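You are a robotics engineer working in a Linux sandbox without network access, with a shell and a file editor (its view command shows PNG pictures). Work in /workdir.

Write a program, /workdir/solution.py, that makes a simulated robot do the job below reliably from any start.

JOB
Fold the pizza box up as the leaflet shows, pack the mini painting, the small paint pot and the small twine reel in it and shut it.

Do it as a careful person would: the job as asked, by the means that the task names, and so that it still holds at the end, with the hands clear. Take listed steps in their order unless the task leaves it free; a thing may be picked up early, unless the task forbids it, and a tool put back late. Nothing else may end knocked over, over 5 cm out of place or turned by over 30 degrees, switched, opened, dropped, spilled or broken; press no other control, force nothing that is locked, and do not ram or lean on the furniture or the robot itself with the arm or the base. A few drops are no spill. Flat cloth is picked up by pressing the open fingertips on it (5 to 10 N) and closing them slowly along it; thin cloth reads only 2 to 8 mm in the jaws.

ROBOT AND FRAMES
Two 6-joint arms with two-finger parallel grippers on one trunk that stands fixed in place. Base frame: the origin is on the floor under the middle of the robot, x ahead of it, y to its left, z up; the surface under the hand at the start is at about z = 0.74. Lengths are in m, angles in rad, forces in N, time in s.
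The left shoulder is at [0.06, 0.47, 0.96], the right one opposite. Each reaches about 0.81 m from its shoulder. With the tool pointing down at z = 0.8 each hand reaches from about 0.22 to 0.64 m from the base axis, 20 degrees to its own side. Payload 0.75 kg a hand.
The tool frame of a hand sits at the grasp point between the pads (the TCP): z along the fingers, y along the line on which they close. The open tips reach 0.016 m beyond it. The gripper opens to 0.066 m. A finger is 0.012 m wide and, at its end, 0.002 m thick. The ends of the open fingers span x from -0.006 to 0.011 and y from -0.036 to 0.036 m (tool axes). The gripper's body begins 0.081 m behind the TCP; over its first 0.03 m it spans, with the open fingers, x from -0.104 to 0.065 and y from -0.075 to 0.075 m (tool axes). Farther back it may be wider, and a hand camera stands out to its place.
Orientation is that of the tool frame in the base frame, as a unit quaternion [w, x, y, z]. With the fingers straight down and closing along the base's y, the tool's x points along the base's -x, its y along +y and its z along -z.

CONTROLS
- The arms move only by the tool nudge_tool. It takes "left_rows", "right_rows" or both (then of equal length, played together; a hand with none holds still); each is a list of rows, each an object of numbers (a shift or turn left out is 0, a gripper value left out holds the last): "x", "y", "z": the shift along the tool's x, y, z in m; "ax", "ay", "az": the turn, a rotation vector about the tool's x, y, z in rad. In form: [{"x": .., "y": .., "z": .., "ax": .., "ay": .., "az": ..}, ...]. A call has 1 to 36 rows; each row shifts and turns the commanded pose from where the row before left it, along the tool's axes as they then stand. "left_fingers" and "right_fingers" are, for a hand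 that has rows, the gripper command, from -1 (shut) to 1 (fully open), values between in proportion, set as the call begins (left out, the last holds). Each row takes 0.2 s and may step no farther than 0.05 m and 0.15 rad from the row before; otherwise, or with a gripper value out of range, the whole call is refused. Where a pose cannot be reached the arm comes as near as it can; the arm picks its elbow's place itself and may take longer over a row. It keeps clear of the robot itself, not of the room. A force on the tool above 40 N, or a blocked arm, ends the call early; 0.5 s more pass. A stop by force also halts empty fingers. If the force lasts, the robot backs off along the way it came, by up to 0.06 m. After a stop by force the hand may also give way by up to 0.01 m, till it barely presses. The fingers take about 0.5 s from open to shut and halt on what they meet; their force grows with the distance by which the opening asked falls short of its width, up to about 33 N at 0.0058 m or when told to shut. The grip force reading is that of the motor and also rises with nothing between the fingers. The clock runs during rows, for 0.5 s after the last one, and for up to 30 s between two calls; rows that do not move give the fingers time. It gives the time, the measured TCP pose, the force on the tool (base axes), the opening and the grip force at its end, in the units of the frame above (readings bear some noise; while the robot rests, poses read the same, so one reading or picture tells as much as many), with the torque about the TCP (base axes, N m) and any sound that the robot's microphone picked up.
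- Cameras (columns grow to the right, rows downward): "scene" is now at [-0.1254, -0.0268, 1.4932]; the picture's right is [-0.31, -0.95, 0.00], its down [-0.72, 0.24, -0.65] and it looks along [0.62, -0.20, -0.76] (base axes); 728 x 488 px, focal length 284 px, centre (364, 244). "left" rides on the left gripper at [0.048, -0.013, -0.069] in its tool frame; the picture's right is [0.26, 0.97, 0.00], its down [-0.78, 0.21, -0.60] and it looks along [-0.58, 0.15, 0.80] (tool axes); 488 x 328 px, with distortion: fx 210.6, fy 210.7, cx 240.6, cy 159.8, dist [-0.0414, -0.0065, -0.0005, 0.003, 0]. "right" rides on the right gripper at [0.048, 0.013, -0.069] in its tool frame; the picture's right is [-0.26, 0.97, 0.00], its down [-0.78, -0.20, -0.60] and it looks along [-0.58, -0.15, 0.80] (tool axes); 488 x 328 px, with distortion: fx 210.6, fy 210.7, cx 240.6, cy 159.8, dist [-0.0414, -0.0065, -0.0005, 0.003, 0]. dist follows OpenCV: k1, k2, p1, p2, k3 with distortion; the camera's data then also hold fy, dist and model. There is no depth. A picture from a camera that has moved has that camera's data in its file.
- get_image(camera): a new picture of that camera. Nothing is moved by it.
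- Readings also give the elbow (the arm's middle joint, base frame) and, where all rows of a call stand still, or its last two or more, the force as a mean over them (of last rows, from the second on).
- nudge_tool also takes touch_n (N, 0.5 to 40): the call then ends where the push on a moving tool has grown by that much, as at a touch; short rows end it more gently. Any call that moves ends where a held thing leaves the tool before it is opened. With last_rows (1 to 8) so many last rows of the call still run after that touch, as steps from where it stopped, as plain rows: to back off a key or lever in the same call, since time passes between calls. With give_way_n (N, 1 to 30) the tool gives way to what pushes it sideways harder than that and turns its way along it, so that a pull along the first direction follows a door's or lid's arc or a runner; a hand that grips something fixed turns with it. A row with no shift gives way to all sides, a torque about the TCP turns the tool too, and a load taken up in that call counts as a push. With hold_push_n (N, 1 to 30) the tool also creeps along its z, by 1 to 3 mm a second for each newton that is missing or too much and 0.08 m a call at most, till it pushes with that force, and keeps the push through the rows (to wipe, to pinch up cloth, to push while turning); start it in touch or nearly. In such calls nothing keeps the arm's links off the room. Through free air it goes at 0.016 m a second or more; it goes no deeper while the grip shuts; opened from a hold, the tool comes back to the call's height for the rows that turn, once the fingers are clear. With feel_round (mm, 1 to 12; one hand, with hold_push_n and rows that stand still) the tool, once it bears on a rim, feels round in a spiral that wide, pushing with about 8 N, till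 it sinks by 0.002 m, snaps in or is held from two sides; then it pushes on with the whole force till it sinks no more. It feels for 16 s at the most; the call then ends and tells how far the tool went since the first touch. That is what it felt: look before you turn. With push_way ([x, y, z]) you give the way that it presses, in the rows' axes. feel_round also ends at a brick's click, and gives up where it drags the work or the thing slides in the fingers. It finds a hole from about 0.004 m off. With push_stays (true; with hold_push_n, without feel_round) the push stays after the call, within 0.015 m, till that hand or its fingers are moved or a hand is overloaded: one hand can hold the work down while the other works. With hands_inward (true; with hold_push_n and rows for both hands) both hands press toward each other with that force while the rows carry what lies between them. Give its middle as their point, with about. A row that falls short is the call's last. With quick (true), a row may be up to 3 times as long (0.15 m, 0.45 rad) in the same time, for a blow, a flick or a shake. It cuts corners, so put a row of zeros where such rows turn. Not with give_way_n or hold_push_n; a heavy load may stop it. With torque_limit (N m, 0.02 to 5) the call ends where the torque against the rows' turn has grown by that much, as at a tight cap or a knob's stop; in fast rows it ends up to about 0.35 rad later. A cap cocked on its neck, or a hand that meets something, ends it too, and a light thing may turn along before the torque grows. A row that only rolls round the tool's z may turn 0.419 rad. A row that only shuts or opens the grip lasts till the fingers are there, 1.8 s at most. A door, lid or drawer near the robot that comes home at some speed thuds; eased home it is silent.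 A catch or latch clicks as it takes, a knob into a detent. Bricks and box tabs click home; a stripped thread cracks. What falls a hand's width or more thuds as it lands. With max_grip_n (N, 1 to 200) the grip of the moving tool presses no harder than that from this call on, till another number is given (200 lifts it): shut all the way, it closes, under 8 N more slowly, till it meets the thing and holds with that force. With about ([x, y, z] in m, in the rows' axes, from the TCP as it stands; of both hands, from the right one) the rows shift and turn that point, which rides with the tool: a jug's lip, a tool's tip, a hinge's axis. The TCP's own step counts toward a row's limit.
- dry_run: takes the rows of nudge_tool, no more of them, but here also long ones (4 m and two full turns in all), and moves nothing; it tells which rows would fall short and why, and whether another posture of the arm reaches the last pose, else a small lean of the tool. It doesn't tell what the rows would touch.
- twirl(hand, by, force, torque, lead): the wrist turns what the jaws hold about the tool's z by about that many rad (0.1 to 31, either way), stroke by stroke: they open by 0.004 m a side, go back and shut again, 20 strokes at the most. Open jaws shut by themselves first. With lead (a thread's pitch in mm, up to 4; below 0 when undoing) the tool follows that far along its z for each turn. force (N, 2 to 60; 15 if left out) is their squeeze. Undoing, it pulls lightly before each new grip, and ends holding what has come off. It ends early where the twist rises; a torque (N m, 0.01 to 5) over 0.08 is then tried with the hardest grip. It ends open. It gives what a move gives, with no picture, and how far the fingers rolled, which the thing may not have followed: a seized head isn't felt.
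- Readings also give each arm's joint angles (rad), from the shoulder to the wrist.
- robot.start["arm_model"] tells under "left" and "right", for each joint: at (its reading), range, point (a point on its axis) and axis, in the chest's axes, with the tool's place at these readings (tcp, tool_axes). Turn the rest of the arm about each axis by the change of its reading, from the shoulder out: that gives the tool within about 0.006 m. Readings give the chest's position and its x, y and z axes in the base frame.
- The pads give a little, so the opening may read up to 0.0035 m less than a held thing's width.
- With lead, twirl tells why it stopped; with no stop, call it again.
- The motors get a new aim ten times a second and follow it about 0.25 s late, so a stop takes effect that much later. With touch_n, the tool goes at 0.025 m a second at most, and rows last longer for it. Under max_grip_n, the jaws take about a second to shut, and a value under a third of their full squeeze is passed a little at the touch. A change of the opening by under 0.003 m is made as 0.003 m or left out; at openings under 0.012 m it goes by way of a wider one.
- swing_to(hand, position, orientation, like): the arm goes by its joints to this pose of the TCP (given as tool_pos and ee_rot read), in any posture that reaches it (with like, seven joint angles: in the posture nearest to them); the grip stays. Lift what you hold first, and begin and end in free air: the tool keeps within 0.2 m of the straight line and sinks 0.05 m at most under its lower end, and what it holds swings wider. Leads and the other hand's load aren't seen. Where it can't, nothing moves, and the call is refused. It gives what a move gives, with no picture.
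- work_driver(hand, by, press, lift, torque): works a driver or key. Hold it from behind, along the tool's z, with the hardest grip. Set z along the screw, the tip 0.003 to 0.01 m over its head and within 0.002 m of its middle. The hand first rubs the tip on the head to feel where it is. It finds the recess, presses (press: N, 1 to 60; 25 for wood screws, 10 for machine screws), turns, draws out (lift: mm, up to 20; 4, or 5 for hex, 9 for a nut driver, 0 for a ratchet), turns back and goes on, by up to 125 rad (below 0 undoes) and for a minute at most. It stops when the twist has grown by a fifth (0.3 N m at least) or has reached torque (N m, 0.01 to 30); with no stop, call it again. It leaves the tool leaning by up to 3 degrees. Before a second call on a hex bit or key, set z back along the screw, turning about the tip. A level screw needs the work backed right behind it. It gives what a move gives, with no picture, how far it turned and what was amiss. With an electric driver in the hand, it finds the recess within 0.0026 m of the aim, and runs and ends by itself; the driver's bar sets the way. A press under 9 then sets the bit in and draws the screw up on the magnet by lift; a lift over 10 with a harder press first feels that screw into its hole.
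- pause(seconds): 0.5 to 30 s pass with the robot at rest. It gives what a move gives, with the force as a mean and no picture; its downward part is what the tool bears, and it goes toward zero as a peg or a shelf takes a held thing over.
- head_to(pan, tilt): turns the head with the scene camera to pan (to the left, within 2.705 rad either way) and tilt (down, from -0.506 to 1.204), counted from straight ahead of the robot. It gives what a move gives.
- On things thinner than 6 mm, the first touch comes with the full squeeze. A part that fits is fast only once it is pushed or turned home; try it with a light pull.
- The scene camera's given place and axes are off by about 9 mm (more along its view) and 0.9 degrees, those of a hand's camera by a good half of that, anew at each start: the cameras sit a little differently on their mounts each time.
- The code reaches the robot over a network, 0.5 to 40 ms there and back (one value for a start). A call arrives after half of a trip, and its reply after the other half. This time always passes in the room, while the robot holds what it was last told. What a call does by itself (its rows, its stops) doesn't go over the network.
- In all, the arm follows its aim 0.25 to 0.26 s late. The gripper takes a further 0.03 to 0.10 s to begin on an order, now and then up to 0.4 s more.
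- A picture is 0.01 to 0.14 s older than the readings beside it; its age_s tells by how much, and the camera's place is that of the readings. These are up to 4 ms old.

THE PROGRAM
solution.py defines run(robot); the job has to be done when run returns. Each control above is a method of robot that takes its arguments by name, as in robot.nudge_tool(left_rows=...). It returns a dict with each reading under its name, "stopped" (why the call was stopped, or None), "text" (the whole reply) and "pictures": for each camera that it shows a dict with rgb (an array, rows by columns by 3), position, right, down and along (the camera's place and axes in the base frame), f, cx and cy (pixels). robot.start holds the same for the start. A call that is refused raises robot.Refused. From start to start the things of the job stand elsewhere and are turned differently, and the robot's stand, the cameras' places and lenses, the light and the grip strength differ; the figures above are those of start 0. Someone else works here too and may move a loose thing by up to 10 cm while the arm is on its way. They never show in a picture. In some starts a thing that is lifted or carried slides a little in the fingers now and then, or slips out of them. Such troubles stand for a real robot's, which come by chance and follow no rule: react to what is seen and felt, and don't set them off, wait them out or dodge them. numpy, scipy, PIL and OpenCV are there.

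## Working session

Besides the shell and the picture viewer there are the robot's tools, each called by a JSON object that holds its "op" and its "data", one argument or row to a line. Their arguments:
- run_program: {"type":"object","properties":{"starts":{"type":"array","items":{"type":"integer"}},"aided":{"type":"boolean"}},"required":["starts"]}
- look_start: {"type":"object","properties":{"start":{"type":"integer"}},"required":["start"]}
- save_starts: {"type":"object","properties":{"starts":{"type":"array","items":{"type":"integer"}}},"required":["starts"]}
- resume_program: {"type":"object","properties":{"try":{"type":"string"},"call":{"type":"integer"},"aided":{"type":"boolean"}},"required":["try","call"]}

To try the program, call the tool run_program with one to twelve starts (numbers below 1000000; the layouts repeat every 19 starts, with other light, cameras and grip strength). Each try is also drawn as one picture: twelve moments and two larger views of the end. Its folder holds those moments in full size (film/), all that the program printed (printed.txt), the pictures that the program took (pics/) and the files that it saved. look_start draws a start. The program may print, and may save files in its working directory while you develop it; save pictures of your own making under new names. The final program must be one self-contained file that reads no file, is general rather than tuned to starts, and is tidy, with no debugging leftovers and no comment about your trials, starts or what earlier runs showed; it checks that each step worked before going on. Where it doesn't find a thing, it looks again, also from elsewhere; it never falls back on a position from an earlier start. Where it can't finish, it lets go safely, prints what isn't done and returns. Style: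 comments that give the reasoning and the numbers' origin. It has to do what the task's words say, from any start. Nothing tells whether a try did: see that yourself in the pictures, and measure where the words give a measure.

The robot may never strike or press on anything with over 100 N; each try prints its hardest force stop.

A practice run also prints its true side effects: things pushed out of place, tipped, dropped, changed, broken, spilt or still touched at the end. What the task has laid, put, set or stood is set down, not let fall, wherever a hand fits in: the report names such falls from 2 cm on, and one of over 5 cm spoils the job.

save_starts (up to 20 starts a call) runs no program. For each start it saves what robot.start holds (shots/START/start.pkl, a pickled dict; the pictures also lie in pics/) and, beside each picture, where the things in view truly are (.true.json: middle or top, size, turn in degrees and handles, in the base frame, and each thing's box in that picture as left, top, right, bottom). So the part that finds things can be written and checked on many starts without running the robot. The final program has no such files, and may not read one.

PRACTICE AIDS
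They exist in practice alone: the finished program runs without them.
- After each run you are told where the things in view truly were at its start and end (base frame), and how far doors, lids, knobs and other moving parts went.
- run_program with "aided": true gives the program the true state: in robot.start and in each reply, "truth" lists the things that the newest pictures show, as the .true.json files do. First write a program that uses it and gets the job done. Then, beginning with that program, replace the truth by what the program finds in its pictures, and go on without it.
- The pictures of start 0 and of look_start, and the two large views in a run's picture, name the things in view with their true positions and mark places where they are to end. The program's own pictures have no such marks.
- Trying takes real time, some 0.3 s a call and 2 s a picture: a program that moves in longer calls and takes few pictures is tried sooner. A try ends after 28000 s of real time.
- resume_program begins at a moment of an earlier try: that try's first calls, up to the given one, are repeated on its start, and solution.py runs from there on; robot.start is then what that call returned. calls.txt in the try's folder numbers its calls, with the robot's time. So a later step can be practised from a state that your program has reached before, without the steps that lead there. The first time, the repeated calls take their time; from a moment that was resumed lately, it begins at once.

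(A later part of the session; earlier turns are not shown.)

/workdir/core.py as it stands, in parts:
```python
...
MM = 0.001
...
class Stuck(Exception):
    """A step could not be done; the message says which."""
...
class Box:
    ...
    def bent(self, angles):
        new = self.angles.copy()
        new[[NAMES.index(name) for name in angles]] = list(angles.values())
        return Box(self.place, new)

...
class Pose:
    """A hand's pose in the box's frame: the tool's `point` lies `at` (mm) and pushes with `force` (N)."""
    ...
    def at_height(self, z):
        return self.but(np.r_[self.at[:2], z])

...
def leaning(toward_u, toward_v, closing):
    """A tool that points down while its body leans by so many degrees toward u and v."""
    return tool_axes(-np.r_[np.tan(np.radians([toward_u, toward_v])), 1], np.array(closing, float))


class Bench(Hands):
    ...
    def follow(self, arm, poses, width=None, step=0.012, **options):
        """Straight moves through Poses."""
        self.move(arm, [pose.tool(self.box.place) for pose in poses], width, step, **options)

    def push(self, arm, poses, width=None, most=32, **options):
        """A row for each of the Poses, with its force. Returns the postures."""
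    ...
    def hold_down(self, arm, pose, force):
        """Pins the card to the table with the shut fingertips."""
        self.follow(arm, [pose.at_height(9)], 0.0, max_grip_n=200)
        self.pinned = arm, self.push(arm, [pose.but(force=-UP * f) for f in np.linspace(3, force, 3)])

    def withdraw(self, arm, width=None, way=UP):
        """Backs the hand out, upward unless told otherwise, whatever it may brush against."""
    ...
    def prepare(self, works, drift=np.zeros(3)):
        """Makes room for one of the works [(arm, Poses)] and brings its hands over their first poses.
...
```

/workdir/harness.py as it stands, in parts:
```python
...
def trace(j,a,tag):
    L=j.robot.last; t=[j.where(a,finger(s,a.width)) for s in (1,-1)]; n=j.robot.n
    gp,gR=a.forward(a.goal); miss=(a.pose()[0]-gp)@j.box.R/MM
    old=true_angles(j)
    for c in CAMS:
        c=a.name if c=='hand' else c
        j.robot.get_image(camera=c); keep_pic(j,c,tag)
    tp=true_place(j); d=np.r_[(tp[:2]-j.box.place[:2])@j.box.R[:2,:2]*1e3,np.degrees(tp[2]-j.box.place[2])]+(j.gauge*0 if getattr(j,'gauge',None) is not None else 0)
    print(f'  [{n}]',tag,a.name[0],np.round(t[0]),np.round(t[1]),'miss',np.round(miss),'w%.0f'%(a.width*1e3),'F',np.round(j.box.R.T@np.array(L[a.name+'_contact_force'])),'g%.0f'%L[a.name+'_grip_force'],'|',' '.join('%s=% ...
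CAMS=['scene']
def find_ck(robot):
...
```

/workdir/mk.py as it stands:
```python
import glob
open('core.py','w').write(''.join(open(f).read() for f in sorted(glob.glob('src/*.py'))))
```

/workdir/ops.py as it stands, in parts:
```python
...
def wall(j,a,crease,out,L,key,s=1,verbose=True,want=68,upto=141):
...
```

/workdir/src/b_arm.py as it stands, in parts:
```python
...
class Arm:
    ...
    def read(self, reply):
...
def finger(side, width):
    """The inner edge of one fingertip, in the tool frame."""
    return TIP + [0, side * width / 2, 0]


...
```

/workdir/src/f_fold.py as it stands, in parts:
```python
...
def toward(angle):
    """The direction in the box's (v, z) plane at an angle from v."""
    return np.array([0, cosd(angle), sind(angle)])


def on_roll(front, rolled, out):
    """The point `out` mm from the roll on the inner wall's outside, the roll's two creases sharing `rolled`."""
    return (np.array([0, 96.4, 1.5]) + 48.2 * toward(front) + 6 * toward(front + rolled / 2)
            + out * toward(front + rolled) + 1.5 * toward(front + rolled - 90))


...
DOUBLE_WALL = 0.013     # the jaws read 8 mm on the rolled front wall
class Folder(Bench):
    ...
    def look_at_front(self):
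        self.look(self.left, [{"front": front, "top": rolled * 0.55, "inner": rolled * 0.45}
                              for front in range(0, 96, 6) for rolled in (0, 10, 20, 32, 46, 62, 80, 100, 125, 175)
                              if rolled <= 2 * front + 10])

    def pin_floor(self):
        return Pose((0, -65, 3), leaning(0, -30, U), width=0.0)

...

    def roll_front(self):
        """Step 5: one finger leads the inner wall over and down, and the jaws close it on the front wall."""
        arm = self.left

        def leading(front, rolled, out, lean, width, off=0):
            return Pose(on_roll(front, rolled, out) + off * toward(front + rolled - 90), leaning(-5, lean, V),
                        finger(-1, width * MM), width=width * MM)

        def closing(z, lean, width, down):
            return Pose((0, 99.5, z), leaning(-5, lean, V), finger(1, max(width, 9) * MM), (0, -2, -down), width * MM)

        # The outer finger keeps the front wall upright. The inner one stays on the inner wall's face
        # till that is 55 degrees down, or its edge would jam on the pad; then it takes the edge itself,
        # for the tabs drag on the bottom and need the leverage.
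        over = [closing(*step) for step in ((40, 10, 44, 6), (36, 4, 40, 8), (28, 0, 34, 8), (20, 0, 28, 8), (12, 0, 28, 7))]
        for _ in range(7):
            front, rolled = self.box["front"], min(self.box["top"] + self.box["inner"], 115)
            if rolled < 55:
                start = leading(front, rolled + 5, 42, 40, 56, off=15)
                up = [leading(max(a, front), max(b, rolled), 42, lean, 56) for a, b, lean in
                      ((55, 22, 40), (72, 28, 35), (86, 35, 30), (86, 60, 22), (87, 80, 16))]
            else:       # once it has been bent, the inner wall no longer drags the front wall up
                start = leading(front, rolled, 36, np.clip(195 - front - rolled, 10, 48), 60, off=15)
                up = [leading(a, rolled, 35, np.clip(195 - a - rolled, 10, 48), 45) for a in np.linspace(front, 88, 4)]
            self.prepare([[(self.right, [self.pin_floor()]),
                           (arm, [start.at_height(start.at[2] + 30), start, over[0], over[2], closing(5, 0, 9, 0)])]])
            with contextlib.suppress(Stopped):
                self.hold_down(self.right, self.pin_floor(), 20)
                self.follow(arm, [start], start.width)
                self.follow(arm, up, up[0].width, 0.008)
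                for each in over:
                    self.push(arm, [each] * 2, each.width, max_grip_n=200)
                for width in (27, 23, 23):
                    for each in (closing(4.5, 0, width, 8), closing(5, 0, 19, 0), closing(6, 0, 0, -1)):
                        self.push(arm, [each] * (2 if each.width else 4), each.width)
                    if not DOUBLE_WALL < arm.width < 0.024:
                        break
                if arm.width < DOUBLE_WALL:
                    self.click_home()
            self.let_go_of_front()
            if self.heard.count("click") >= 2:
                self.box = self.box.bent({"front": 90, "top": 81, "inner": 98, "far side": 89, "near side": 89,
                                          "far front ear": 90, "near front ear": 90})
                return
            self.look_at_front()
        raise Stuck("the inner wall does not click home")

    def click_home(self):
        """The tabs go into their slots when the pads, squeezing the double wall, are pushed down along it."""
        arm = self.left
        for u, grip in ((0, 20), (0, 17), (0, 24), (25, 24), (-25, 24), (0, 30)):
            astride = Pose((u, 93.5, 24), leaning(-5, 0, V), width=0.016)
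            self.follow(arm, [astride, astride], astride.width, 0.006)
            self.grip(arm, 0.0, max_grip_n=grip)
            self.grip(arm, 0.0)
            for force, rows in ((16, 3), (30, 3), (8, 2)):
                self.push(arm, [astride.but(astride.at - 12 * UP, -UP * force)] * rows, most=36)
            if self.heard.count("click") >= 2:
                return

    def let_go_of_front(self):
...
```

```bash
cd /workdir; cat runs/086_start18/log.txt | cut -c1-200
```

```text
from 085_start18/ck_rf
[435] shift clamp [91.6  0.  28. ] from [ 415. -189.   -0.] to [336. -64.   8.]
[439] look r  | at [ 415. -189.   -0.] err [ 0.7 -0.3  0.1] play 2 share 0.95 0.3s
[446] look - fS=85 | at [336. -63.   8.] err [ 0.5 -0.2  0.5] play 0 share 0.77 0.2s
[449] look r  | at [335. -63.   8.] err [ 0.  -0.1  0.5] play 0 share 0.74 0.3s
[453] look l  | at [336. -63.   8.] err [0.3 0.3 0.4] play 1 share 0.76 0.3s
[454] prepared roll_front: 0 rooms [10.9] box 2.7 2.4s
  [457] roll_front:1622 l [  4. 224.  20.] [  1. 181.  56.] miss [1. 2. 0.] w56 F [-3.  2.  3.] g0 |  box [-3.  0. -0.] z0
  [459] roll_front:1623 l [  2. 109.  53.] [ 1. 56. 69.] miss [1. 1. 4.] w56 F [-3.  8.  4.] g0 | fFE=115 nFE=103 F=92 T=50 I=13 box [-3.  0. -0.] z0
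  [461] roll_front:1625 l [ 1. 98. 47.] [ 1. 55. 56.] miss [ 1. -0.  7.] w44 F [-1.  7.  7.] g0 | nS=84 fFE=105 nFE=105 T=64 I=20 box [-3.  0. -0.] z0
  [463] roll_front:1625 l [ 1. 97. 46.] [ 1. 57. 50.] miss [ 1. -2. 11.] w40 F [-2.  7. 13.] g2 | T=58 I=37 box [-3.  0. -0.] z0
  [465] roll_front:1625 l [ 1. 97. 44.] [ 1. 62. 45.] miss [ 1. -2. 17.] w36 F [-4. 12. 22.] g6 | fFE=101 nFE=101 T=43 I=63 box [-3.  0. -0.] z0
  [467] roll_front:1625 l [ -2. 101.  19.] [-2. 72. 20.] miss [-2.  2. -1.] w29 F [-0. -0.  5.] g1 | fS=87 nS=87 fFE=89 nFE=89 T=64 I=88 box [-2.  0. -0.] z0
  [469] roll_front:1625 l [-3. 99. 14.] [-3. 71. 15.] miss [-3. -0.  3.] w28 F [ 0. -1.  4.] g1 | I=90 box [-2.  0. -0.] z0
  [471] roll_front:1628 l [-4. 99.  4.] [-4. 73.  5.] miss [-4. -0.  0.] w26 F [ 0. -0.  4.] g1 | F=88 I=96 box [-2.  0. -0.] z0
  [473] roll_front:1628 l [-4. 98.  6.] [-4. 81.  6.] miss [-4. -0.  1.] w17 F [  4. -12. -10.] g3 | I=106 box [-2.  0. -0.] z1
  [475] roll_front:1628 l [-4. 98.  9.] [-4. 90.  9.] miss [-4. -1.  3.] w8 F [ 3. -7. -5.] g21 | F=90 I=117 box [-2.  0. -0.] z0
  [477] click_home:1646 l [ -3. 100.  26.] [-3. 83. 26.] miss [-3. -2.  2.] w17 F [ 1. -5. -6.] g2 | T=56 I=108 box [-2.  0. -0.] z0
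  [479] click_home:1647 l [-2. 98. 27.] [-3. 89. 27.] miss [-3.  0.  3.] w8 F [-1.  2. -1.] g18 | T=59 I=120 box [-2.  0. -0.] z1
  [481] click_home:1648 l [-2. 98. 27.] [-2. 89. 27.] miss [-2. -0.  3.] w8 F [-2.  1. -0.] g19 |  box [-2.  0. -0.] z1
  [483] click_home:1650 l [-2. 98. 15.] [-2. 90. 15.] miss [-1.  1.  3.] w8 F [-0.  1. 25.] g20 |  box [-2.  0. -0.] z0
  [485] click_home:1650 l [-1. 99. 12.] [-1. 90. 12.] miss [-1.  1. -0.] w8 F [ 0. -2. 23.] g18 |  box [-2.  0. -0.] z0
  [487] click_home:1650 l [-2. 98. 12.] [-2. 90. 12.] miss [-2.  1. -0.] w8 F [-2.  0.  3.] g19 |  box [-2.  0. -0.] z0
  [489] click_home:1646 l [ -2. 102.  27.] [-2. 85. 27.] miss [-2.  0.  3.] w17 F [ 0. -5. -6.] g2 | T=54 I=113 box [-1. -0. -0.] z0
  [491] click_home:1647 l [-2. 98. 29.] [-2. 90. 29.] miss [-2.  0.  5.] w8 F [-2. -1. -1.] g15 | T=57 I=121 box [-0.  1. -0.] z1
  [493] click_home:1648 l [-2. 98. 29.] [-2. 90. 29.] miss [-2.  0.  5.] w8 F [-1. -0. -1.] g15 |  box [-0.  1. -0.] z1
  [495] click_home:1650 l [-1. 99. 13.] [-1. 90. 13.] miss [-1.  1.  1.] w9 F [ 0. -3. 21.] g17 | T=61 I=118 box [-0.  1. -0.] z0
  [497] click_home:1650 l [-1. 99. 10.] [-1. 91. 10.] miss [-1.  1. -2.] w8 F [  4. -11.  21.] g16 |  box [-0.  1. -0.] z0
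  [499] click_home:1650 l [-2. 99. 10.] [-2. 91. 10.] miss [-2.  1. -2.] w8 F [ 0. -2.  2.] g16 |  box [-0.  1. -0.] z0
  [501] click_home:1646 l [ -4. 101.  27.] [-4. 84. 27.] miss [-4. -1.  3.] w17 F [ 1. -5. -6.] g2 | T=53 I=110 box [-0.  1. -0.] z0
  [503] click_home:1647 l [-3. 98. 27.] [-3. 90. 27.] miss [-3.  1.  3.] w8 F [ 2. -5.  0.] g25 | T=58 I=121 box [-0.  1. -0.] z0
  [505] click_home:1648 l [-3. 98. 27.] [-3. 90. 27.] miss [-3.  1.  3.] w8 F [ 2. -5. -1.] g24 |  box [-0.  1. -0.] z1
  [507] click_home:1650 l [-2. 99. 14.] [-2. 90. 14.] miss [-2.  1.  2.] w8 F [-1.  1. 24.] g18 | T=61 I=118 box [-0.  1. -0.] z0
  [509] click_home:1650 l [-3. 99. 11.] [-3. 91. 11.] miss [-2.  2. -1.] w8 F [-1. -1. 24.] g19 |  box [-0.  1. -0.] z0
  [511] click_home:1650 l [-3. 99. 11.] [-3. 91. 11.] miss [-3.  1. -1.] w8 F [-0. -2.  7.] g18 |  box [-0.  1. -0.] z0
  [513] click_home:1646 l [10. 99. 22.] [10. 84. 22.] miss [-15.  -2.  -2.] w16 F [-5.  3.  2.] g2 | T=50 I=116 box [ 1.  1. -0.] z0
  [515] click_home:1647 l [13. 98. 23.] [13. 89. 23.] miss [-12.  -0.  -1.] w8 F [-4.  7.  0.] g19 | T=58 I=121 box [ 1.  1. -1.] z0
  [517] click_home:1648 l [13. 98. 23.] [13. 89. 23.] miss [-12.  -0.  -1.] w8 F [-5.  6.  0.] g17 |  box [ 1.  1. -1.] z0
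  [519] click_home:1650 l [15. 98. 16.] [15. 90. 16.] miss [-10.   0.   4.] w8 F [-2.  2. 22.] g19 |  box [ 1.  1. -1.] z0
  [521] click_home:1650 l [15. 98. 11.] [15. 90. 11.] miss [-10.   1.  -1.] w8 F [ 0. -6. 25.] g18 |  box [ 1.  1. -1.] z0
  [523] click_home:1650 l [15. 98. 10.] [15. 90. 10.] miss [-10.   1.  -2.] w8 F [ 0. -4.  7.] g18 |  box [ 1.  1. -1.] z0
  [525] click_home:1646 l [-23. 101.  30.] [-23.  84.  30.] miss [ 2. -0.  6.] w17 F [  4. -12.  -2.] g2 | T=48 I=112 box [ 1.  1. -0.] z0
  [527] click_home:1647 l [-23.  99.  30.] [-23.  91.  30.] miss [2. 2. 6.] w8 F [ 1. -2. -0.] g21 | T=56 I=122 box [ 1.  1. -0.] z1
  [529] click_home:1648 l [-23.  99.  30.] [-23.  91.  30.] miss [2. 2. 6.] w8 F [ 6. -9.  0.] g24 | T=58 box [ 1.  1. -0.] z0
  [531] click_home:1650 l [-23. 100.  18.] [-23.  91.  18.] miss [2. 2. 6.] w8 F [-0.  1. 25.] g18 | T=60 I=119 box [ 1.  1. -0.] z0
  [533] click_home:1650 l [-24. 100.  14.] [-24.  91.  14.] miss [1. 2. 2.] w8 F [ 3. -6. 24.] g19 |  box [ 1.  1. -0.] z0
  [535] click_home:1650 l [-24. 100.  14.] [-24.  91.  14.] miss [1. 2. 2.] w8 F [0. 0. 8.] g19 |  box [ 1.  1. -0.] z0
  [537] click_home:1646 l [-15. 100.  21.] [-16.  86.  21.] miss [-15.  -1.  -3.] w14 F [-4.  2. -1.] g1 | T=52 box [ 1.  2. -0.] z0
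  [539] click_home:1647 l [-14.  99.  21.] [-14.  91.  21.] miss [-14.   1.  -3.] w8 F [-3.  5.  0.] g30 | T=58 I=121 box [ 1.  1. -1.] z0
  [541] click_home:1648 l [-14.  99.  21.] [-14.  91.  21.] miss [-13.   1.  -3.] w8 F [-4.  6. -0.] g30 |  box [ 1.  1. -1.] z0
  [543] click_home:1650 l [-13.  99.  21.] [-13.  91.  21.] miss [-13.   1.   9.] w8 F [-5.  8. 30.] g30 |  box [ 1.  1. -1.] z0
  [545] click_home:1650 l [-13.  99.  20.] [-13.  91.  20.] miss [-13.   1.   8.] w8 F [-3.  1. 37.] g30 |  box [ 1.  1. -1.] z0
  [547] click_home:1650 l [-13.  99.  20.] [-13.  91.  20.] miss [-13.   1.   8.] w8 F [-7. 12. 19.] g30 |  box [ 1.  1. -1.] z0
[552] look l fFE=92(+4) F=48(-3) T=45(+11)!! I=62(-11)!! | at [339. -63.   7.] err [ 1.  -0.   0.4] play 1 share 0.77 0.9s
FAILED in roll Stuck('enough') 
[553] end fS=84 nS=83 fFE=88 nFE=88 fBE=92 nBE=93 F=52 T=34 I=72 [336. -63.   7.]
```

View /workdir/runs/086_start18/sheet.png

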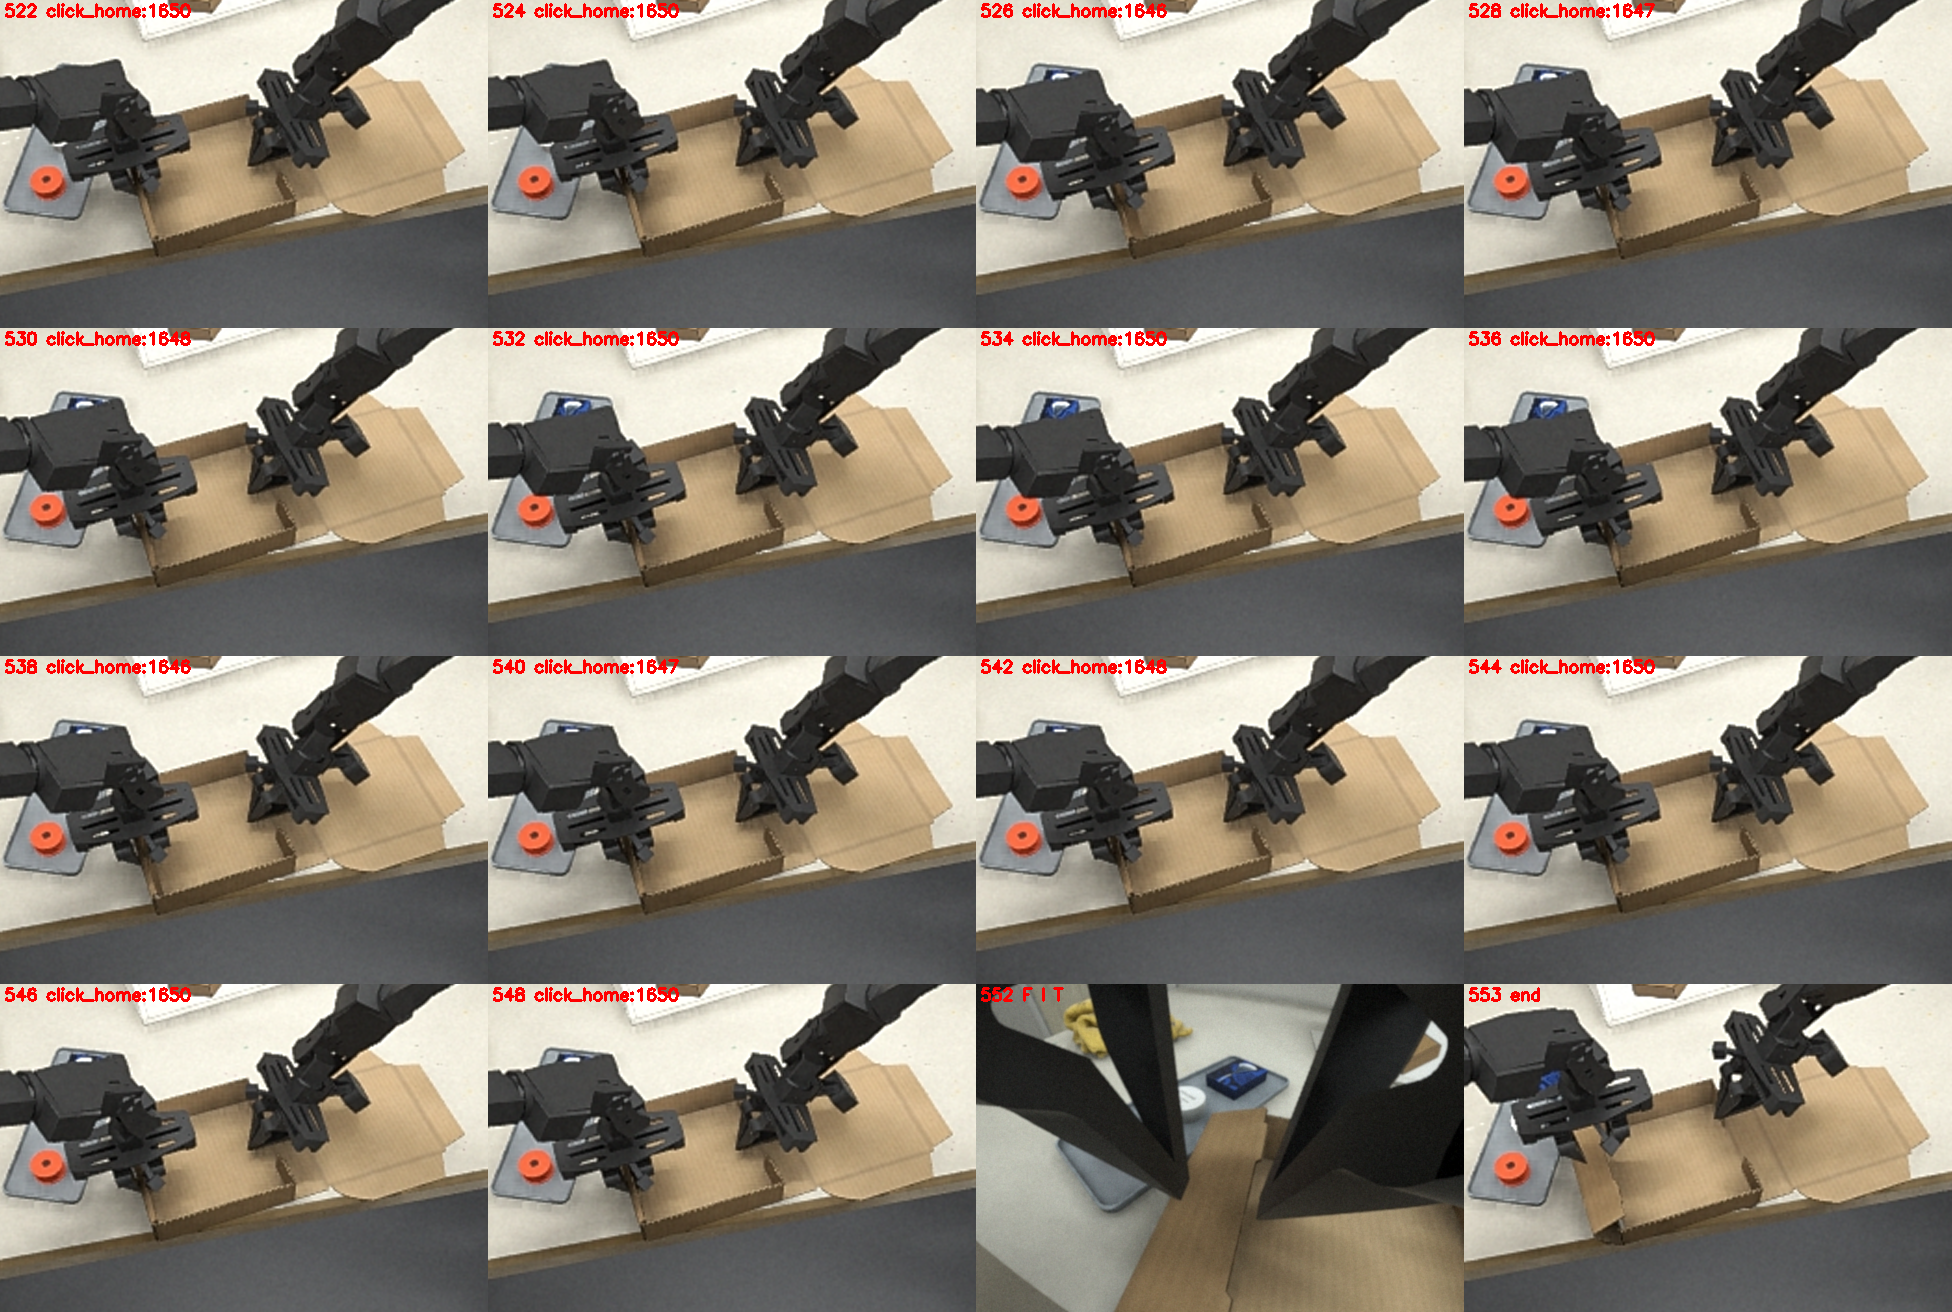

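```bash
cd /workdir; grep -l "click" runs/*/log.txt runs/*/printed.txt 2>/dev/null | xargs grep -l -i "heard\|sound" | head -30; ls runs | tail -22; sed -n '1,200p' runs/083_start13/log.txt | cut -c1-170 | tail -42
```

```text
runs/083_start13/log.txt
runs/052_start12/printed.txt
074_start12
075_start10
075_start13
075_start3
075_start4
076_start0
076_start12
076_start13
076_start3
077_start13
078_start13
079_start3
080_start13
081_start13
082_start3
083_start13
084_start3
085_start1
085_start11
085_start18
085_start5
086_start18
[520] shift clamp [91.6  0.  28. ] from [ 424. -147.   -6.] to [ 336. -124.   -4.]
[524] look r  | at [ 424. -147.   -6.] err [0.  0.7 0.1] play 1 share 0.93 0.3s
[531] look - I=6(+4) | at [ 336. -124.   -4.] err [ 0.5 -0.1 -0.5] play 0 share 0.95 0.3s
[534] look r F=34(-4) I=6(+5) | at [ 337. -124.   -4.] err [ 0.6 -0.2 -0.5] play 1 share 0.94 0.3s
[538] look l I=6(+4) | at [ 337. -123.   -4.] err [ 0.6  0.1 -0.5] play 1 share 0.89 0.3s
[539] prepared roll_front: 0 rooms [11.8] box 42.5 2.7s
  [542] roll_front:1624 l [  3. 222.  23.] [ -0. 179.  58.] miss [-0.  1. -0.] w56 F [-4.  3.  4.] g0 |  box [-1. -2.  0.] z0
  [544] roll_front:1625 l [  3. 111.  52.] [ 2. 57. 67.] miss [2. 3. 2.] w56 F [-5. 10.  4.] g0 | nS=81 fFE=110 nFE=103 F=91 T=54 I=14 box [-1. -2.  0.] z0
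  [546] roll_front:1627 l [  2. 100.  43.] [ 2. 57. 51.] miss [2. 1. 3.] w44 F [-4.  9.  8.] g0 | nS=87 fFE=104 T=76 box [-1. -2.  0.] z0
  [548] roll_front:1627 l [ 2. 98. 43.] [ 2. 58. 46.] miss [ 2. -1.  7.] w40 F [-4. 10. 12.] g2 | I=24 box [-1. -2.  0.] z0
  [550] roll_front:1627 l [ -3. 100.  25.] [-3. 66. 25.] miss [-3.  0. -3.] w34 F [-3.  8.  6.] g2 | fS=90 nS=90 fFE=91 nFE=91 T=96 I=38 box [-1. -2.  0.] z0
  [552] roll_front:1627 l [-5. 99. 14.] [-5. 72. 14.] miss [-5. -0. -6.] w27 F [1. 3. 6.] g3 | T=98 I=55 box [-1. -3.  0.] z0
  [554] roll_front:1627 l [-5. 99. 12.] [-5. 72. 12.] miss [-5. -1.  0.] w27 F [-5.  8.  7.] g3 |  box [-1. -3.  0.] z0
  [556] roll_front:1627 l [-5. 98. 11.] [-5. 73. 11.] miss [-5. -2.  3.] w25 F [-4.  8.  9.] g7 | I=59 box [-1. -3.  0.] z0
  [558] roll_front:1627 l [-4. 98. 11.] [-4. 77. 12.] miss [-4. -4.  3.] w21 F [ 7. -9. -2.] g28 | F=89 T=91 I=70 box [-1. -3.  0.] z0
  [560] roll_front:1627 l [-4. 99. 12.] [-4. 80. 12.] miss [-4. -5.  4.] w18 F [ 7. -8.  3.] g26 | T=82 I=83 box [-1. -3.  0.] z0
  [562] let_go_of_front:1652 l [ -4. 110.  18.] [-3. 44. 17.] miss [-3.  1. -3.] w66 F [-8. 14.  1.] g0 | fS=86 F=73 T=55 I=40 box [-0. -3.  0.] z0
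[567] look l nS=85(-3) F=49 T=52 I=43(+3) | at [ 338. -124.   -4.] err [ 1.1 -0.5 -0.7] play 3 share 0.95 1.1s
[570] look r T=50(-4) I=44(+4) | at [ 338. -124.   -4.] err [ 1.  -0.3 -0.6] play 2 share 0.94 0.3s
[574] look l T=50(-4) I=45(+6) | at [ 338. -124.   -4.] err [ 1.  -0.3 -0.6] play 2 share 0.94 0.3s
[575] prepared roll_front: 0 rooms [11.4] box 44.0 0.9s
  [578] roll_front:1624 l [  2. 147.  34.] [ -2. 107.  78.] miss [-2. -2.  0.] w60 F [-2.  2.  4.] g0 |  box [-2. -2.  0.] z0
  [580] roll_front:1625 l [  0. 106.  43.] [-0. 61. 52.] miss [-0.  2. -2.] w45 F [-6. 10.  2.] g0 | F=82 T=61 I=42 box [-2. -2.  0.] z0
  [582] roll_front:1627 l [ -2. 103.  36.] [-3. 58. 43.] miss [-2.  2. -4.] w45 F [-4. 11.  3.] g1 | F=85 T=65 I=46 box [-2. -2.  0.] z0
  [584] roll_front:1627 l [ -5. 101.  30.] [-5. 60. 33.] miss [-4.  1. -6.] w40 F [-5. 11.  2.] g1 | F=88 T=71 I=53 box [-2. -2.  0.] z0
  [586] roll_front:1627 l [-4. 99. 24.] [-4. 66. 23.] miss [-4.  0. -5.] w33 F [-7. 13.  5.] g2 | F=90 T=80 I=60 box [-2. -2.  0.] z0
  [588] roll_front:1627 l [ -4. 100.  17.] [-4. 72. 16.] miss [-4.  0. -3.] w28 F [ 1.  0. -2.] g2 | F=88 T=88 I=64 box [-2. -2.  0.] z0
  [590] roll_front:1627 l [ -6. 100.   3.] [-6. 74.  3.] miss [-6.  0. -9.] w26 F [-1.  2.  6.] g1 | T=91 I=68 box [-2. -2.  0.] z0
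   [592] STOPPED stopped in row 2 (left hand): the held thing left the tool; the commanded pose is now the measured one @ roll_front:1627
  [594] roll_front:1627 l [ 3. 97. 11.] [ 2. 73. 11.] miss [ 2. -2.  3.] w25 F [  9. -11.  -9.] g4 | T=80 I=79 box [ 4. -5. -2.] z1
  [596] roll_front:1627 l [ 3. 97. 12.] [ 3. 79. 12.] miss [ 3. -3.  4.] w18 F [  8. -12.  -6.] g9 | I=88 box [ 4. -5. -2.] z1
  [598] roll_front:1627 l [ 3. 96. 13.] [ 3. 88. 13.] miss [ 3. -3.  5.] w8 F [  9. -10.  -6.] g32 | T=71 I=109 box [ 5. -5. -2.] z0
  [600] click_home:1639 l [ 4. 99. 36.] [ 4. 83. 36.] miss [ 4. -3. 12.] w16 F [ 1. -2. -4.] g0 | T=70 box [ 5. -5. -2.] z0
  [602] click_home:1640 l [ 5. 96. 38.] [ 5. 88. 38.] miss [ 5. -1. 14.] w8 F [ 3. -3.  1.] g20 | I=111 box [ 5. -5. -2.] z1
  [604] click_home:1641 l [ 6. 96. 38.] [ 6. 88. 38.] miss [ 5. -1. 14.] w8 F [ 4. -3. -0.] g20 |  box [ 5. -5. -2.] z1
   [606] heard: click, click @ roll_front:1629 click_home:1643
  [606] click_home:1643 l [ 7. 97. 26.] [ 7. 88. 26.] miss [ 7. -1. 14.] w9 F [ 2. -3. 23.] g19 | T=80 I=100 box [ 5. -5. -2.] z0
  [608] click_home:1643 l [ 6. 97. 21.] [ 6. 88. 22.] miss [ 6. -1. 10.] w9 F [  7. -10.  22.] g18 |  box [ 5. -5. -2.] z0
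  [610] click_home:1643 l [ 6. 97. 21.] [ 6. 88. 21.] miss [ 5. -1.  9.] w9 F [-1.  2.  5.] g17 |  box [ 5. -5. -2.] z0
[615] look l F=88 T=68(-12)!! I=59(-40)!! | at [ 345. -127.   -6.] err [ 1.4 -0.5 -0.5] play 2 share 0.90 1.1s
FAILED in roll Stuck('enough') 
[616] end fS=89 nS=89 fFE=89 nFE=90 fBE=93 nBE=92 F=90 T=80 I=99 [ 342. -129.   -6.]
```

```bash
cd /workdir; python3 - <<'EOF'
s=open('src/f_fold.py').read()
a=s.index("    def roll_front(self):"); b=s.index("    def click_home(self):")
new='''    def roll_front(self):
        """Step 5: one finger leads the inner wall over and down, and the jaws close it on the front wall.

        The roll has two creases 6 mm apart. The tabs reach their slots only if the outer crease has
        been bent square, so the finger presses close to the roll first: there the outer one gives."""
        arm, width = self.left, 31

        def leading(front, rolled, out, lean, force=0, off=0):
            outward = toward(front + rolled - 90)
            return Pose(on_roll(front, rolled, out) + off * outward, leaning(-5, lean, V),
                        finger(-1, width * MM), -force * outward, width * MM)

        def closing(z, width, down):
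            return Pose((0, 100, z), leaning(-5, 0, V), finger(1, max(width, 9) * MM), (0, 0, -down), width * MM)

        # The finger slides along the inner wall's face till that is 60 degrees down, or its edge would
        # jam on the pad; then it takes the edge itself, for the tabs drag on the bottom.
        over = [closing(z, width, down) for z, down in ((44, 12), (38, 11), (31, 10), (24, 9), (17, 8), (11, 7))]
        for _ in range(7):
            front, rolled = self.box["front"], min(self.box["top"] + self.box["inner"], 115)
            if rolled < 45:
                start = leading(front, rolled + 5, 42, 40, off=15)
                up = [leading(max(a, front), max(b, rolled), out, lean) for a, b, out, lean in
                      ((55, 22, 42, 40), (72, 28, 42, 35), (86, 35, 36, 30), (87, 50, 28, 24))]
            else:       # once it has been bent, the inner wall no longer drags the front wall up
                start = leading(front, rolled, 36, np.clip(195 - front - rolled, 10, 48), off=15)
                up = [leading(a, rolled, out, np.clip(195 - a - rolled, 10, 48))
                      for a, out in zip(np.linspace(front, 88, 4), (35, 35, 30, 22))]
            square = [leading(88, max(b, rolled), out, lean, force) for b, out, lean, force in
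                      ((60, 24, 20, 3), (70, 21, 16, 6), (80, 19, 12, 9), (90, 17, 8, 12), (97, 17, 5, 13), (97, 17, 5, 13))]
            self.prepare([[(self.right, [self.pin_floor()]),
                           (arm, [start.at_height(start.at[2] + 30), start, over[0], closing(5, 9, 0)])]])
            with contextlib.suppress(Stopped):
                self.hold_down(self.right, self.pin_floor(), 20)
                self.follow(arm, [start], start.width)
                self.follow(arm, up, step=0.008)
                self.push(arm, square)
                for each in over: self.push(arm, [each])
                for gap in (27, 23, 23):
                    for each in (closing(4.5, gap, 8), closing(5, 19, 0), closing(6, 0, -1)):
                        self.push(arm, [each] * (2 if each.width else 4), each.width, max_grip_n=200)
                    if not DOUBLE_WALL < arm.width < 0.024:
                        break
                if arm.width < DOUBLE_WALL:
                    self.click_home()
            self.let_go_of_front()
            if self.heard.count("click") >= 2:
                self.box = self.box.bent({"front": 90, "top": 81, "inner": 98, "far side": 89, "near side": 89,
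                                          "far front ear": 90, "near front ear": 90})
                return
            self.look_at_front()
        raise Stuck("the inner wall does not click home")

'''
open('src/f_fold.py','w').write(s[:a]+new+s[b:])
EOF
python3 mk.py
```

```text
(no output)
```

{"op": "resume_program", "data": {
  "try": "085_start18",
  "call": 435,
  "aided": true
}}

```text
start 18: the program ran to its end; ended at 740 s after 45 calls; force stops 1, the hardest at 40 N; side effects: none; picture: runs/087_start18/film.png
truly, at the start (base frame, m): pizza box middle [0.5, -0.242, 0.741], turned 178.0 degrees; mini painting middle [0.53, 0.095, 0.752], turned -110.0 degrees; pizza box inside top [0.5, -0.244, 0.743], turned 178.0 degrees; small paint pot middle [0.445, 0.125, 0.754], turned -110.0 degrees; small twine reel middle [0.372, 0.152, 0.754], turned -110.0 degrees; pizza box right side middle [0.384, -0.237, 0.741], turned to 0.0 degrees (shut 90.0, open 0.0); pizza box right front ear middle [0.39, -0.115, 0.741], turned to -0.0 degrees (shut 90.0, open 0.0); pizza box front wall middle [0.505, -0.121, 0.741], turned to -0.0 degrees (shut 90.0, open 0.0); pizza box right back ear middle [0.38, -0.357, 0.741], turned to 0.0 degrees (shut 90.0, open 0.0); pizza box wall top middle [0.506, -0.094, 0.741], turned to -0.0 degrees (shut 90.0, open 0.0); pizza box back wall middle [0.495, -0.363, 0.741], turned to -0.0 degrees (shut 90.0, open 0.0); pizza box inner wall middle [0.507, -0.067, 0.741], turned to 0.0 degrees (shut 90.0, open 0.0); kit tray middle [0.454, 0.122, 0.745], turned -110.0 degrees; pizza box left side middle [0.615, -0.247, 0.741], turned to 0.0 degrees (shut 90.0, open 0.0); pizza box left front ear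 middle [0.62, -0.124, 0.741], turned to -0.0 degrees (shut 90.0, open 0.0); pizza box left back ear middle [0.61, -0.367, 0.741], turned to 0.0 degrees (shut 90.0, open 0.0)
truly, at the end (base frame, m): pizza box middle [0.335, -0.132, 0.741], turned -180.0 degrees; mini painting middle [0.53, 0.095, 0.752], turned -110.0 degrees; pizza box inside top [0.335, -0.134, 0.743], turned -180.0 degrees; small paint pot middle [0.445, 0.125, 0.754], turned -110.0 degrees; small twine reel middle [0.372, 0.152, 0.754], turned -110.0 degrees; pizza box lid flap middle [0.337, -0.479, 0.742], turned to 0.0 degrees (shut 90.0, open 0.0); pizza box right lid wing middle [0.231, -0.372, 0.742], turned to 0.1 degrees (shut 90.0, open 0.0); pizza box lid middle [0.336, -0.368, 0.741], turned to 0.0 degrees (shut 90.0, open 0.0); pizza box left lid wing middle [0.442, -0.371, 0.742], turned to 0.1 degrees (shut 90.0, open 0.0); pizza box right back ear middle [0.268, -0.224, 0.769], turned to 93.4 degrees (shut 90.0, open 0.0); pizza box back wall middle [0.336, -0.253, 0.741], turned to -0.0 degrees (shut 90.0, open 0.0); pizza box left back ear middle [0.403, -0.224, 0.768], turned to 92.5 degrees (shut 90.0, open 0.0)
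truly, parts that move: pizza box right side turns from 90 (shut) to 0 (open) degrees: 0 at the start, 0 to 85.1 on the way, 82.7 at the end; pizza box right front ear turns from 90 (shut) to 0 (open) degrees: -0 at the start, -0 to 109.7 on the way, 89.9 at the end; pizza box front wall turns from 90 (shut) to 0 (open) degrees: -0 at the start, -0 to 92.5 on the way, 51.1 at the end; pizza box right back ear turns from 90 (shut) to 0 (open) degrees: 0 at the start, 0 to 93.5 on the way, 93.4 at the end; pizza box wall top turns from 90 (shut) to 0 (open) degrees: -0 at the start, -0 to 72.5 on the way, 38.1 at the end; pizza box back wall turns from 90 (shut) to 0 (open) degrees: -0 at the start, -0 to 0.3 on the way, -0 at the end; pizza box inner wall turns from 90 (shut) to 0 (open) degrees: 0 at the start, 0 to 13.5 on the way, 1.1 at the end; pizza box left side turns from 90 (shut) to 0 (open) degrees: 0 at the start, 0 to 89.8 on the way, 84.2 at the end
FAILED in roll Stuck('enough') 
[480] end fS=84 nS=83 fFE=93 nFE=90 fBE=92 nBE=93 F=60 T=41 [ 335. -132.    0.]
```

```bash
cd /workdir; sed -n '7,40p' runs/087_start18/log.txt | cut -c1-180
```

```text
[454] prepared roll_front: 0 rooms [13.8] box 9.6 2.4s
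  [457] roll_front:1628 l [ -1. 207.  34.] [ -3. 183.  54.] miss [-3.  4. -2.] w31 F [-2.  1.  2.] g0 |  box [-3. -1. -0.] z0
  [459] roll_front:1629 l [  7. 110.  67.] [ 6. 82. 80.] miss [6. 5. 5.] w31 F [-4.  9.  5.] g0 | fFE=116 nFE=103 F=92 T=14 I=11 box [-3. -1. -0.] z0
  [461] roll_front:1630 l [  1. 112.  52.] [ 1. 81. 54.] miss [1. 5. 0.] w32 F [-2.  5. 13.] g2 | nS=83 fFE=105 nFE=107 F=90 T=68 box [-3. -1. -0.] z0
  [463] roll_front:1631 l [  2. 107.  53.] [ 2. 79. 53.] miss [2. 9. 9.] w28 F [-11.  22.  24.] g0 | fFE=107 nFE=110 box [-2. -1. -0.] z0
  [465] roll_front:1631 l [  2. 107.  53.] [ 2. 79. 53.] miss [ 2.  8. 15.] w28 F [-9. 20. 29.] g0 |  box [-2. -1. -0.] z0
   [467] STOPPED stopped in row 1 (left hand): the force on the tool passed its limit at 40 N (the readings are from after the stop); the commanded pose is now the mea @ roll_front
  [467] roll_front:1631 l [  3. 108.  53.] [ 3. 78. 53.] miss [0. 0. 0.] w30 F [-1.  3.  5.] g0 | T=72 I=10 box [-1. -2. -0.] z0
  [469] let_go_of_front:1665 l [  7. 114.  55.] [ 8. 49. 56.] miss [7. 5. 2.] w65 F [-6. 15.  7.] g0 | fFE=106 nFE=106 T=70 I=14 box [-1. -3. -0.] z0
[474] look l fS=80(-5) nS=69(-13)!! nBE=99(+6) F=58 T=37(-3) I=30(+30)!! | at [ 329. -132.    2.] err [-9.3 -1.6  1.9] play 2 share 0.56 1.0s
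   resync l [ 0.  0. -4.]
   resync r [ 0. -0. -1.]
[479] look - nS=79(-4) F=49(-11)!! T=44(+3) I=46(+46)!! | at [ 339. -132.    0.] err [2.  0.  0.3] play 0 share 0.78 0.7s
FAILED in roll Stuck('enough') 
[480] end fS=84 nS=83 fFE=93 nFE=90 fBE=92 nBE=93 F=60 T=41 [ 335. -132.    0.]
```

```bash
cd /workdir; cat > solution.py <<'EOF'
import sys; sys.path.insert(0,'/workdir')
from harness import *
def exp(self):
    arm,width=self.left,40
    def leading(front, rolled, out, lean, force=0, off=0):
        outward = toward(front + rolled - 90)
        return Pose(on_roll(front, rolled, out) + off * outward, leaning(-5, lean, V), finger(-1, width * MM), -force * outward, width * MM)
    def at(v,z,down,lean=5): return Pose((0,v,z),leaning(-5,lean,V),finger(-1,width*MM),(0,0,-down),width*MM)
    front, rolled = self.box["front"], min(self.box["top"] + self.box["inner"], 115)
    start = leading(front, rolled + 5, 42, 40, off=15)
    up = [leading(max(a, front), max(b, rolled), out, lean) for a, b, out, lean in ((55, 22, 42, 40), (72, 28, 42, 35), (86, 35, 40, 30), (87, 50, 34, 24),(87,65,30,18))]
    self.prepare([[(self.right, [self.pin_floor()]),(arm, [start.at_height(start.at[2] + 30), start, at(70,40,0)])]])
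    self.hold_down(self.right, self.pin_floor(), 20)
    self.follow(arm, [start], start.width)
    self.follow(arm, up, step=0.008)
    def go(v,z,down,lean=5):
        self.push(arm,[at(v,z,down,lean)]*2); trace(self,arm,'go %d %d %d'%(v,z,down))
    trace(self,arm,'up')
    go(67,58,3,12); go(70,53,6); go(73,51,8); go(76,50,10); go(79,49,12); go(82,48,12); go(76,46,12); go(70,42,10); go(70,36,10);go(70,30,10)
    self.withdraw(arm)
def run(robot):
    ck=find_ck(robot).split('ck_')[1]; go(robot,steps=[(ck,None),('roll',exp)])
EOF
sed -i 's/if abs(v-old.get(k,0))>1.5)/if abs(v-old.get(k,0))>0.7)/; s/'"'%s=%.0f'%(SH\[k\],v) for k,v in true_angles(j).items() if abs(v-old"'/'"'%s=%.1f'%(SH[k],v) for k,v in true_angles(j).items() if abs(v-old"'/' harness.py; grep -n "abs(v-old" harness.py | cut -c1-400
```

```text
151:    print(f'  [{n}]',tag,a.name[0],np.round(t[0]),np.round(t[1]),'miss',np.round(miss),'w%.0f'%(a.width*1e3),'F',np.round(j.box.R.T@np.array(L[a.name+'_contact_force'])),'g%.0f'%L[a.name+'_grip_force'],'|',' '.join('%s=%.1f'%(SH[k],v) for k,v in true_angles(j).items() if abs(v-old.get(k,0))>0.7),'box',np.round(d),'z%.0f'%((j.robot.truth['pizza box']['centre'][2]-0.741)*1e3))
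```

{"op": "resume_program", "data": {
  "try": "085_start18",
  "call": 435,
  "aided": true
}}

```text
start 18: the program ran to its end; ended at 730 s after 46 calls; force stops 0; side effects: kit box is still touched; kit box inner is still touched; picture: runs/088_start18/film.png
truly, at the start (base frame, m): pizza box middle [0.5, -0.242, 0.741], turned 178.0 degrees; mini painting middle [0.53, 0.095, 0.752], turned -110.0 degrees; pizza box inside top [0.5, -0.244, 0.743], turned 178.0 degrees; small paint pot middle [0.445, 0.125, 0.754], turned -110.0 degrees; small twine reel middle [0.372, 0.152, 0.754], turned -110.0 degrees; pizza box right side middle [0.384, -0.237, 0.741], turned to 0.0 degrees (shut 90.0, open 0.0); pizza box right front ear middle [0.39, -0.115, 0.741], turned to -0.0 degrees (shut 90.0, open 0.0); pizza box front wall middle [0.505, -0.121, 0.741], turned to -0.0 degrees (shut 90.0, open 0.0); pizza box right back ear middle [0.38, -0.357, 0.741], turned to 0.0 degrees (shut 90.0, open 0.0); pizza box wall top middle [0.506, -0.094, 0.741], turned to -0.0 degrees (shut 90.0, open 0.0); pizza box back wall middle [0.495, -0.363, 0.741], turned to -0.0 degrees (shut 90.0, open 0.0); pizza box inner wall middle [0.507, -0.067, 0.741], turned to 0.0 degrees (shut 90.0, open 0.0); kit tray middle [0.454, 0.122, 0.745], turned -110.0 degrees; pizza box left side middle [0.615, -0.247, 0.741], turned to 0.0 degrees (shut 90.0, open 0.0); pizza box left front ear middle [0.62, -0.124, 0.741], turned to -0.0 degrees (shut 90.0, open 0.0); pizza box left back ear middle [0.61, -0.367, 0.741], turned to 0.0 degrees (shut 90.0, open 0.0)
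truly, at the end (base frame, m): pizza box middle [0.343, -0.143, 0.741], turned 180.0 degrees; mini painting middle [0.53, 0.095, 0.752], turned -110.0 degrees; pizza box inside top [0.343, -0.145, 0.743], turned 180.0 degrees; small paint pot middle [0.445, 0.125, 0.754], turned -110.0 degrees; small twine reel middle [0.372, 0.152, 0.754], turned -110.0 degrees; pizza box inner wall middle [0.343, -0.043, 0.809], turned to 1.4 degrees (shut 90.0, open 0.0); pizza box back wall middle [0.342, -0.264, 0.741], turned to 0.2 degrees (shut 90.0, open 0.0); pizza box wall top middle [0.343, -0.027, 0.787], turned to 61.2 degrees (shut 90.0, open 0.0); pizza box left back ear middle [0.409, -0.236, 0.768], turned to 92.5 degrees (shut 90.0, open 0.0); pizza box right back ear middle [0.274, -0.235, 0.769], turned to 93.4 degrees (shut 90.0, open 0.0); pizza box front wall middle [0.343, -0.036, 0.763], turned to 63.0 degrees (shut 90.0, open 0.0); pizza box left front ear middle [0.408, -0.052, 0.768], turned to 93.3 degrees (shut 90.0, open 0.0); pizza box right front ear middle [0.277, -0.05, 0.769], turned to 89.7 degrees (shut 90.0, open 0.0); pizza box left side middle [0.437, -0.144, 0.765], turned to 84.2 degrees (shut 90.0, open 0.0); pizza box right side middle [0.248, -0.143, 0.765], turned to 82.7 degrees (shut 90.0, open 0.0); pizza box lid middle [0.342, -0.38, 0.742], turned to -0.2 degrees (shut 90.0, open 0.0)
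truly, parts that move: pizza box right side turns from 90 (shut) to 0 (open) degrees: 0 at the start, 0 to 91.9 on the way, 82.7 at the end; pizza box right front ear turns from 90 (shut) to 0 (open) degrees: -0 at the start, -0 to 109.8 on the way, 89.7 at the end; pizza box front wall turns from 90 (shut) to 0 (open) degrees: -0 at the start, -0 to 92 on the way, 63 at the end; pizza box right back ear turns from 90 (shut) to 0 (open) degrees: 0 at the start, 0 to 93.5 on the way, 93.4 at the end; pizza box wall top turns from 90 (shut) to 0 (open) degrees: -0 at the start, -0 to 95.1 on the way, 61.2 at the end; pizza box back wall turns from 90 (shut) to 0 (open) degrees: -0 at the start, -0.2 to 0.3 on the way, 0.2 at the end; pizza box inner wall turns from 90 (shut) to 0 (open) degrees: 0 at the start, 0 to 13 on the way, 1.4 at the end; pizza box left side turns from 90 (shut) to 0 (open) degrees: 0 at the start, 0 to 92 on the way, 84.2 at the end
CHECKPOINT roll call 480 t=730 real 33 cpu 4
[481] end fS=84 nS=83 fFE=93 nFE=90 fBE=92 nBE=93 F=65 T=62 I=2 [ 343. -143.    0.]
```

```bash
cd /workdir; sed -n '7,40p' runs/088_start18/log.txt | cut -c1-180
```

```text
[454] prepared exp: 0 rooms [14.2] box 17.0 2.5s
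  [458] up l [  4. 109.  65.] [ 3. 71. 77.] miss [3. 1. 7.] w40 F [-5.  8.  5.] g0 | fFE=109.6 nFE=100.2 F=92.0 T=31.2 I=13.0 box [-2. -0.  0.] z0
  [460] go 67 58 3 l [  3. 108.  58.] [ 3. 69. 67.] miss [3. 2. 8.] w40 F [-4.  8.  6.] g0 | fFE=108.7 T=47.4 box [-2. -0.  0.] z0
  [462] go 70 53 6 l [  0. 113.  55.] [ 0. 73. 59.] miss [0. 3. 6.] w40 F [-4.  8.  7.] g1 | nS=82.6 fFE=98.3 nFE=101.9 F=91.1 T=60.4 I=11.4 box [-2. -0.  0.] z0
  [464] go 73 51 8 l [  0. 117.  54.] [ 0. 77. 57.] miss [0. 4. 6.] w40 F [  7. -13.   5.] g1 | nS=83.3 fFE=91.8 nFE=96.2 F=85.2 T=68.9 box [-2. -0.  0.] z0
  [466] go 76 50 10 l [  0. 121.  50.] [ 0. 81. 53.] miss [0. 5. 3.] w40 F [-1.  4.  6.] g1 | fS=86.7 nS=86.1 fFE=88.3 nFE=92.3 F=78.9 T=82.7 box [-2. -0.  0.] z0
  [468] go 79 49 12 l [  0. 126.  46.] [ 0. 86. 49.] miss [0. 7. 1.] w40 F [ 2. -0.  7.] g2 | fS=89.9 nS=89.9 nFE=88.6 F=73.4 T=94.5 box [-2. -0.  0.] z0
  [470] go 82 48 12 l [  0. 127.  46.] [ 0. 86. 49.] miss [0. 4. 2.] w40 F [  6. -11.   7.] g2 |  box [-2. -0.  0.] z0
  [472] go 76 46 12 l [  1. 124.  46.] [ 1. 85. 49.] miss [1. 8. 3.] w39 F [-8. 17. 21.] g0 | I=12.2 box [-2. -0.  0.] z0
  [474] go 70 42 10 l [  1. 118.  45.] [ 1. 80. 48.] miss [1. 9. 6.] w39 F [-7. 15. 18.] g0 | fS=92.0 nS=91.9 fFE=111.7 nFE=109.7 F=80.4 I=11.1 box [-2. -0.  0.] z0
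  [476] go 70 36 10 l [  2. 116.  44.] [ 1. 79. 47.] miss [ 1.  7. 12.] w38 F [-4. 10. 27.] g0 | nFE=101.2 I=10.1 box [-2. -0.  0.] z0
  [478] go 70 30 10 l [  2. 115.  44.] [ 1. 77. 47.] miss [ 2.  6. 17.] w38 F [-13.  23.  29.] g0 | nS=90.4 fFE=113.1 nFE=94.6 F=81.9 I=8.8 box [-1. -0.  0.] z0
CHECKPOINT roll call 480 t=730 real 33 cpu 4
[481] end fS=84 nS=83 fFE=93 nFE=90 fBE=92 nBE=93 F=65 T=62 I=2 [ 343. -143.    0.]
```

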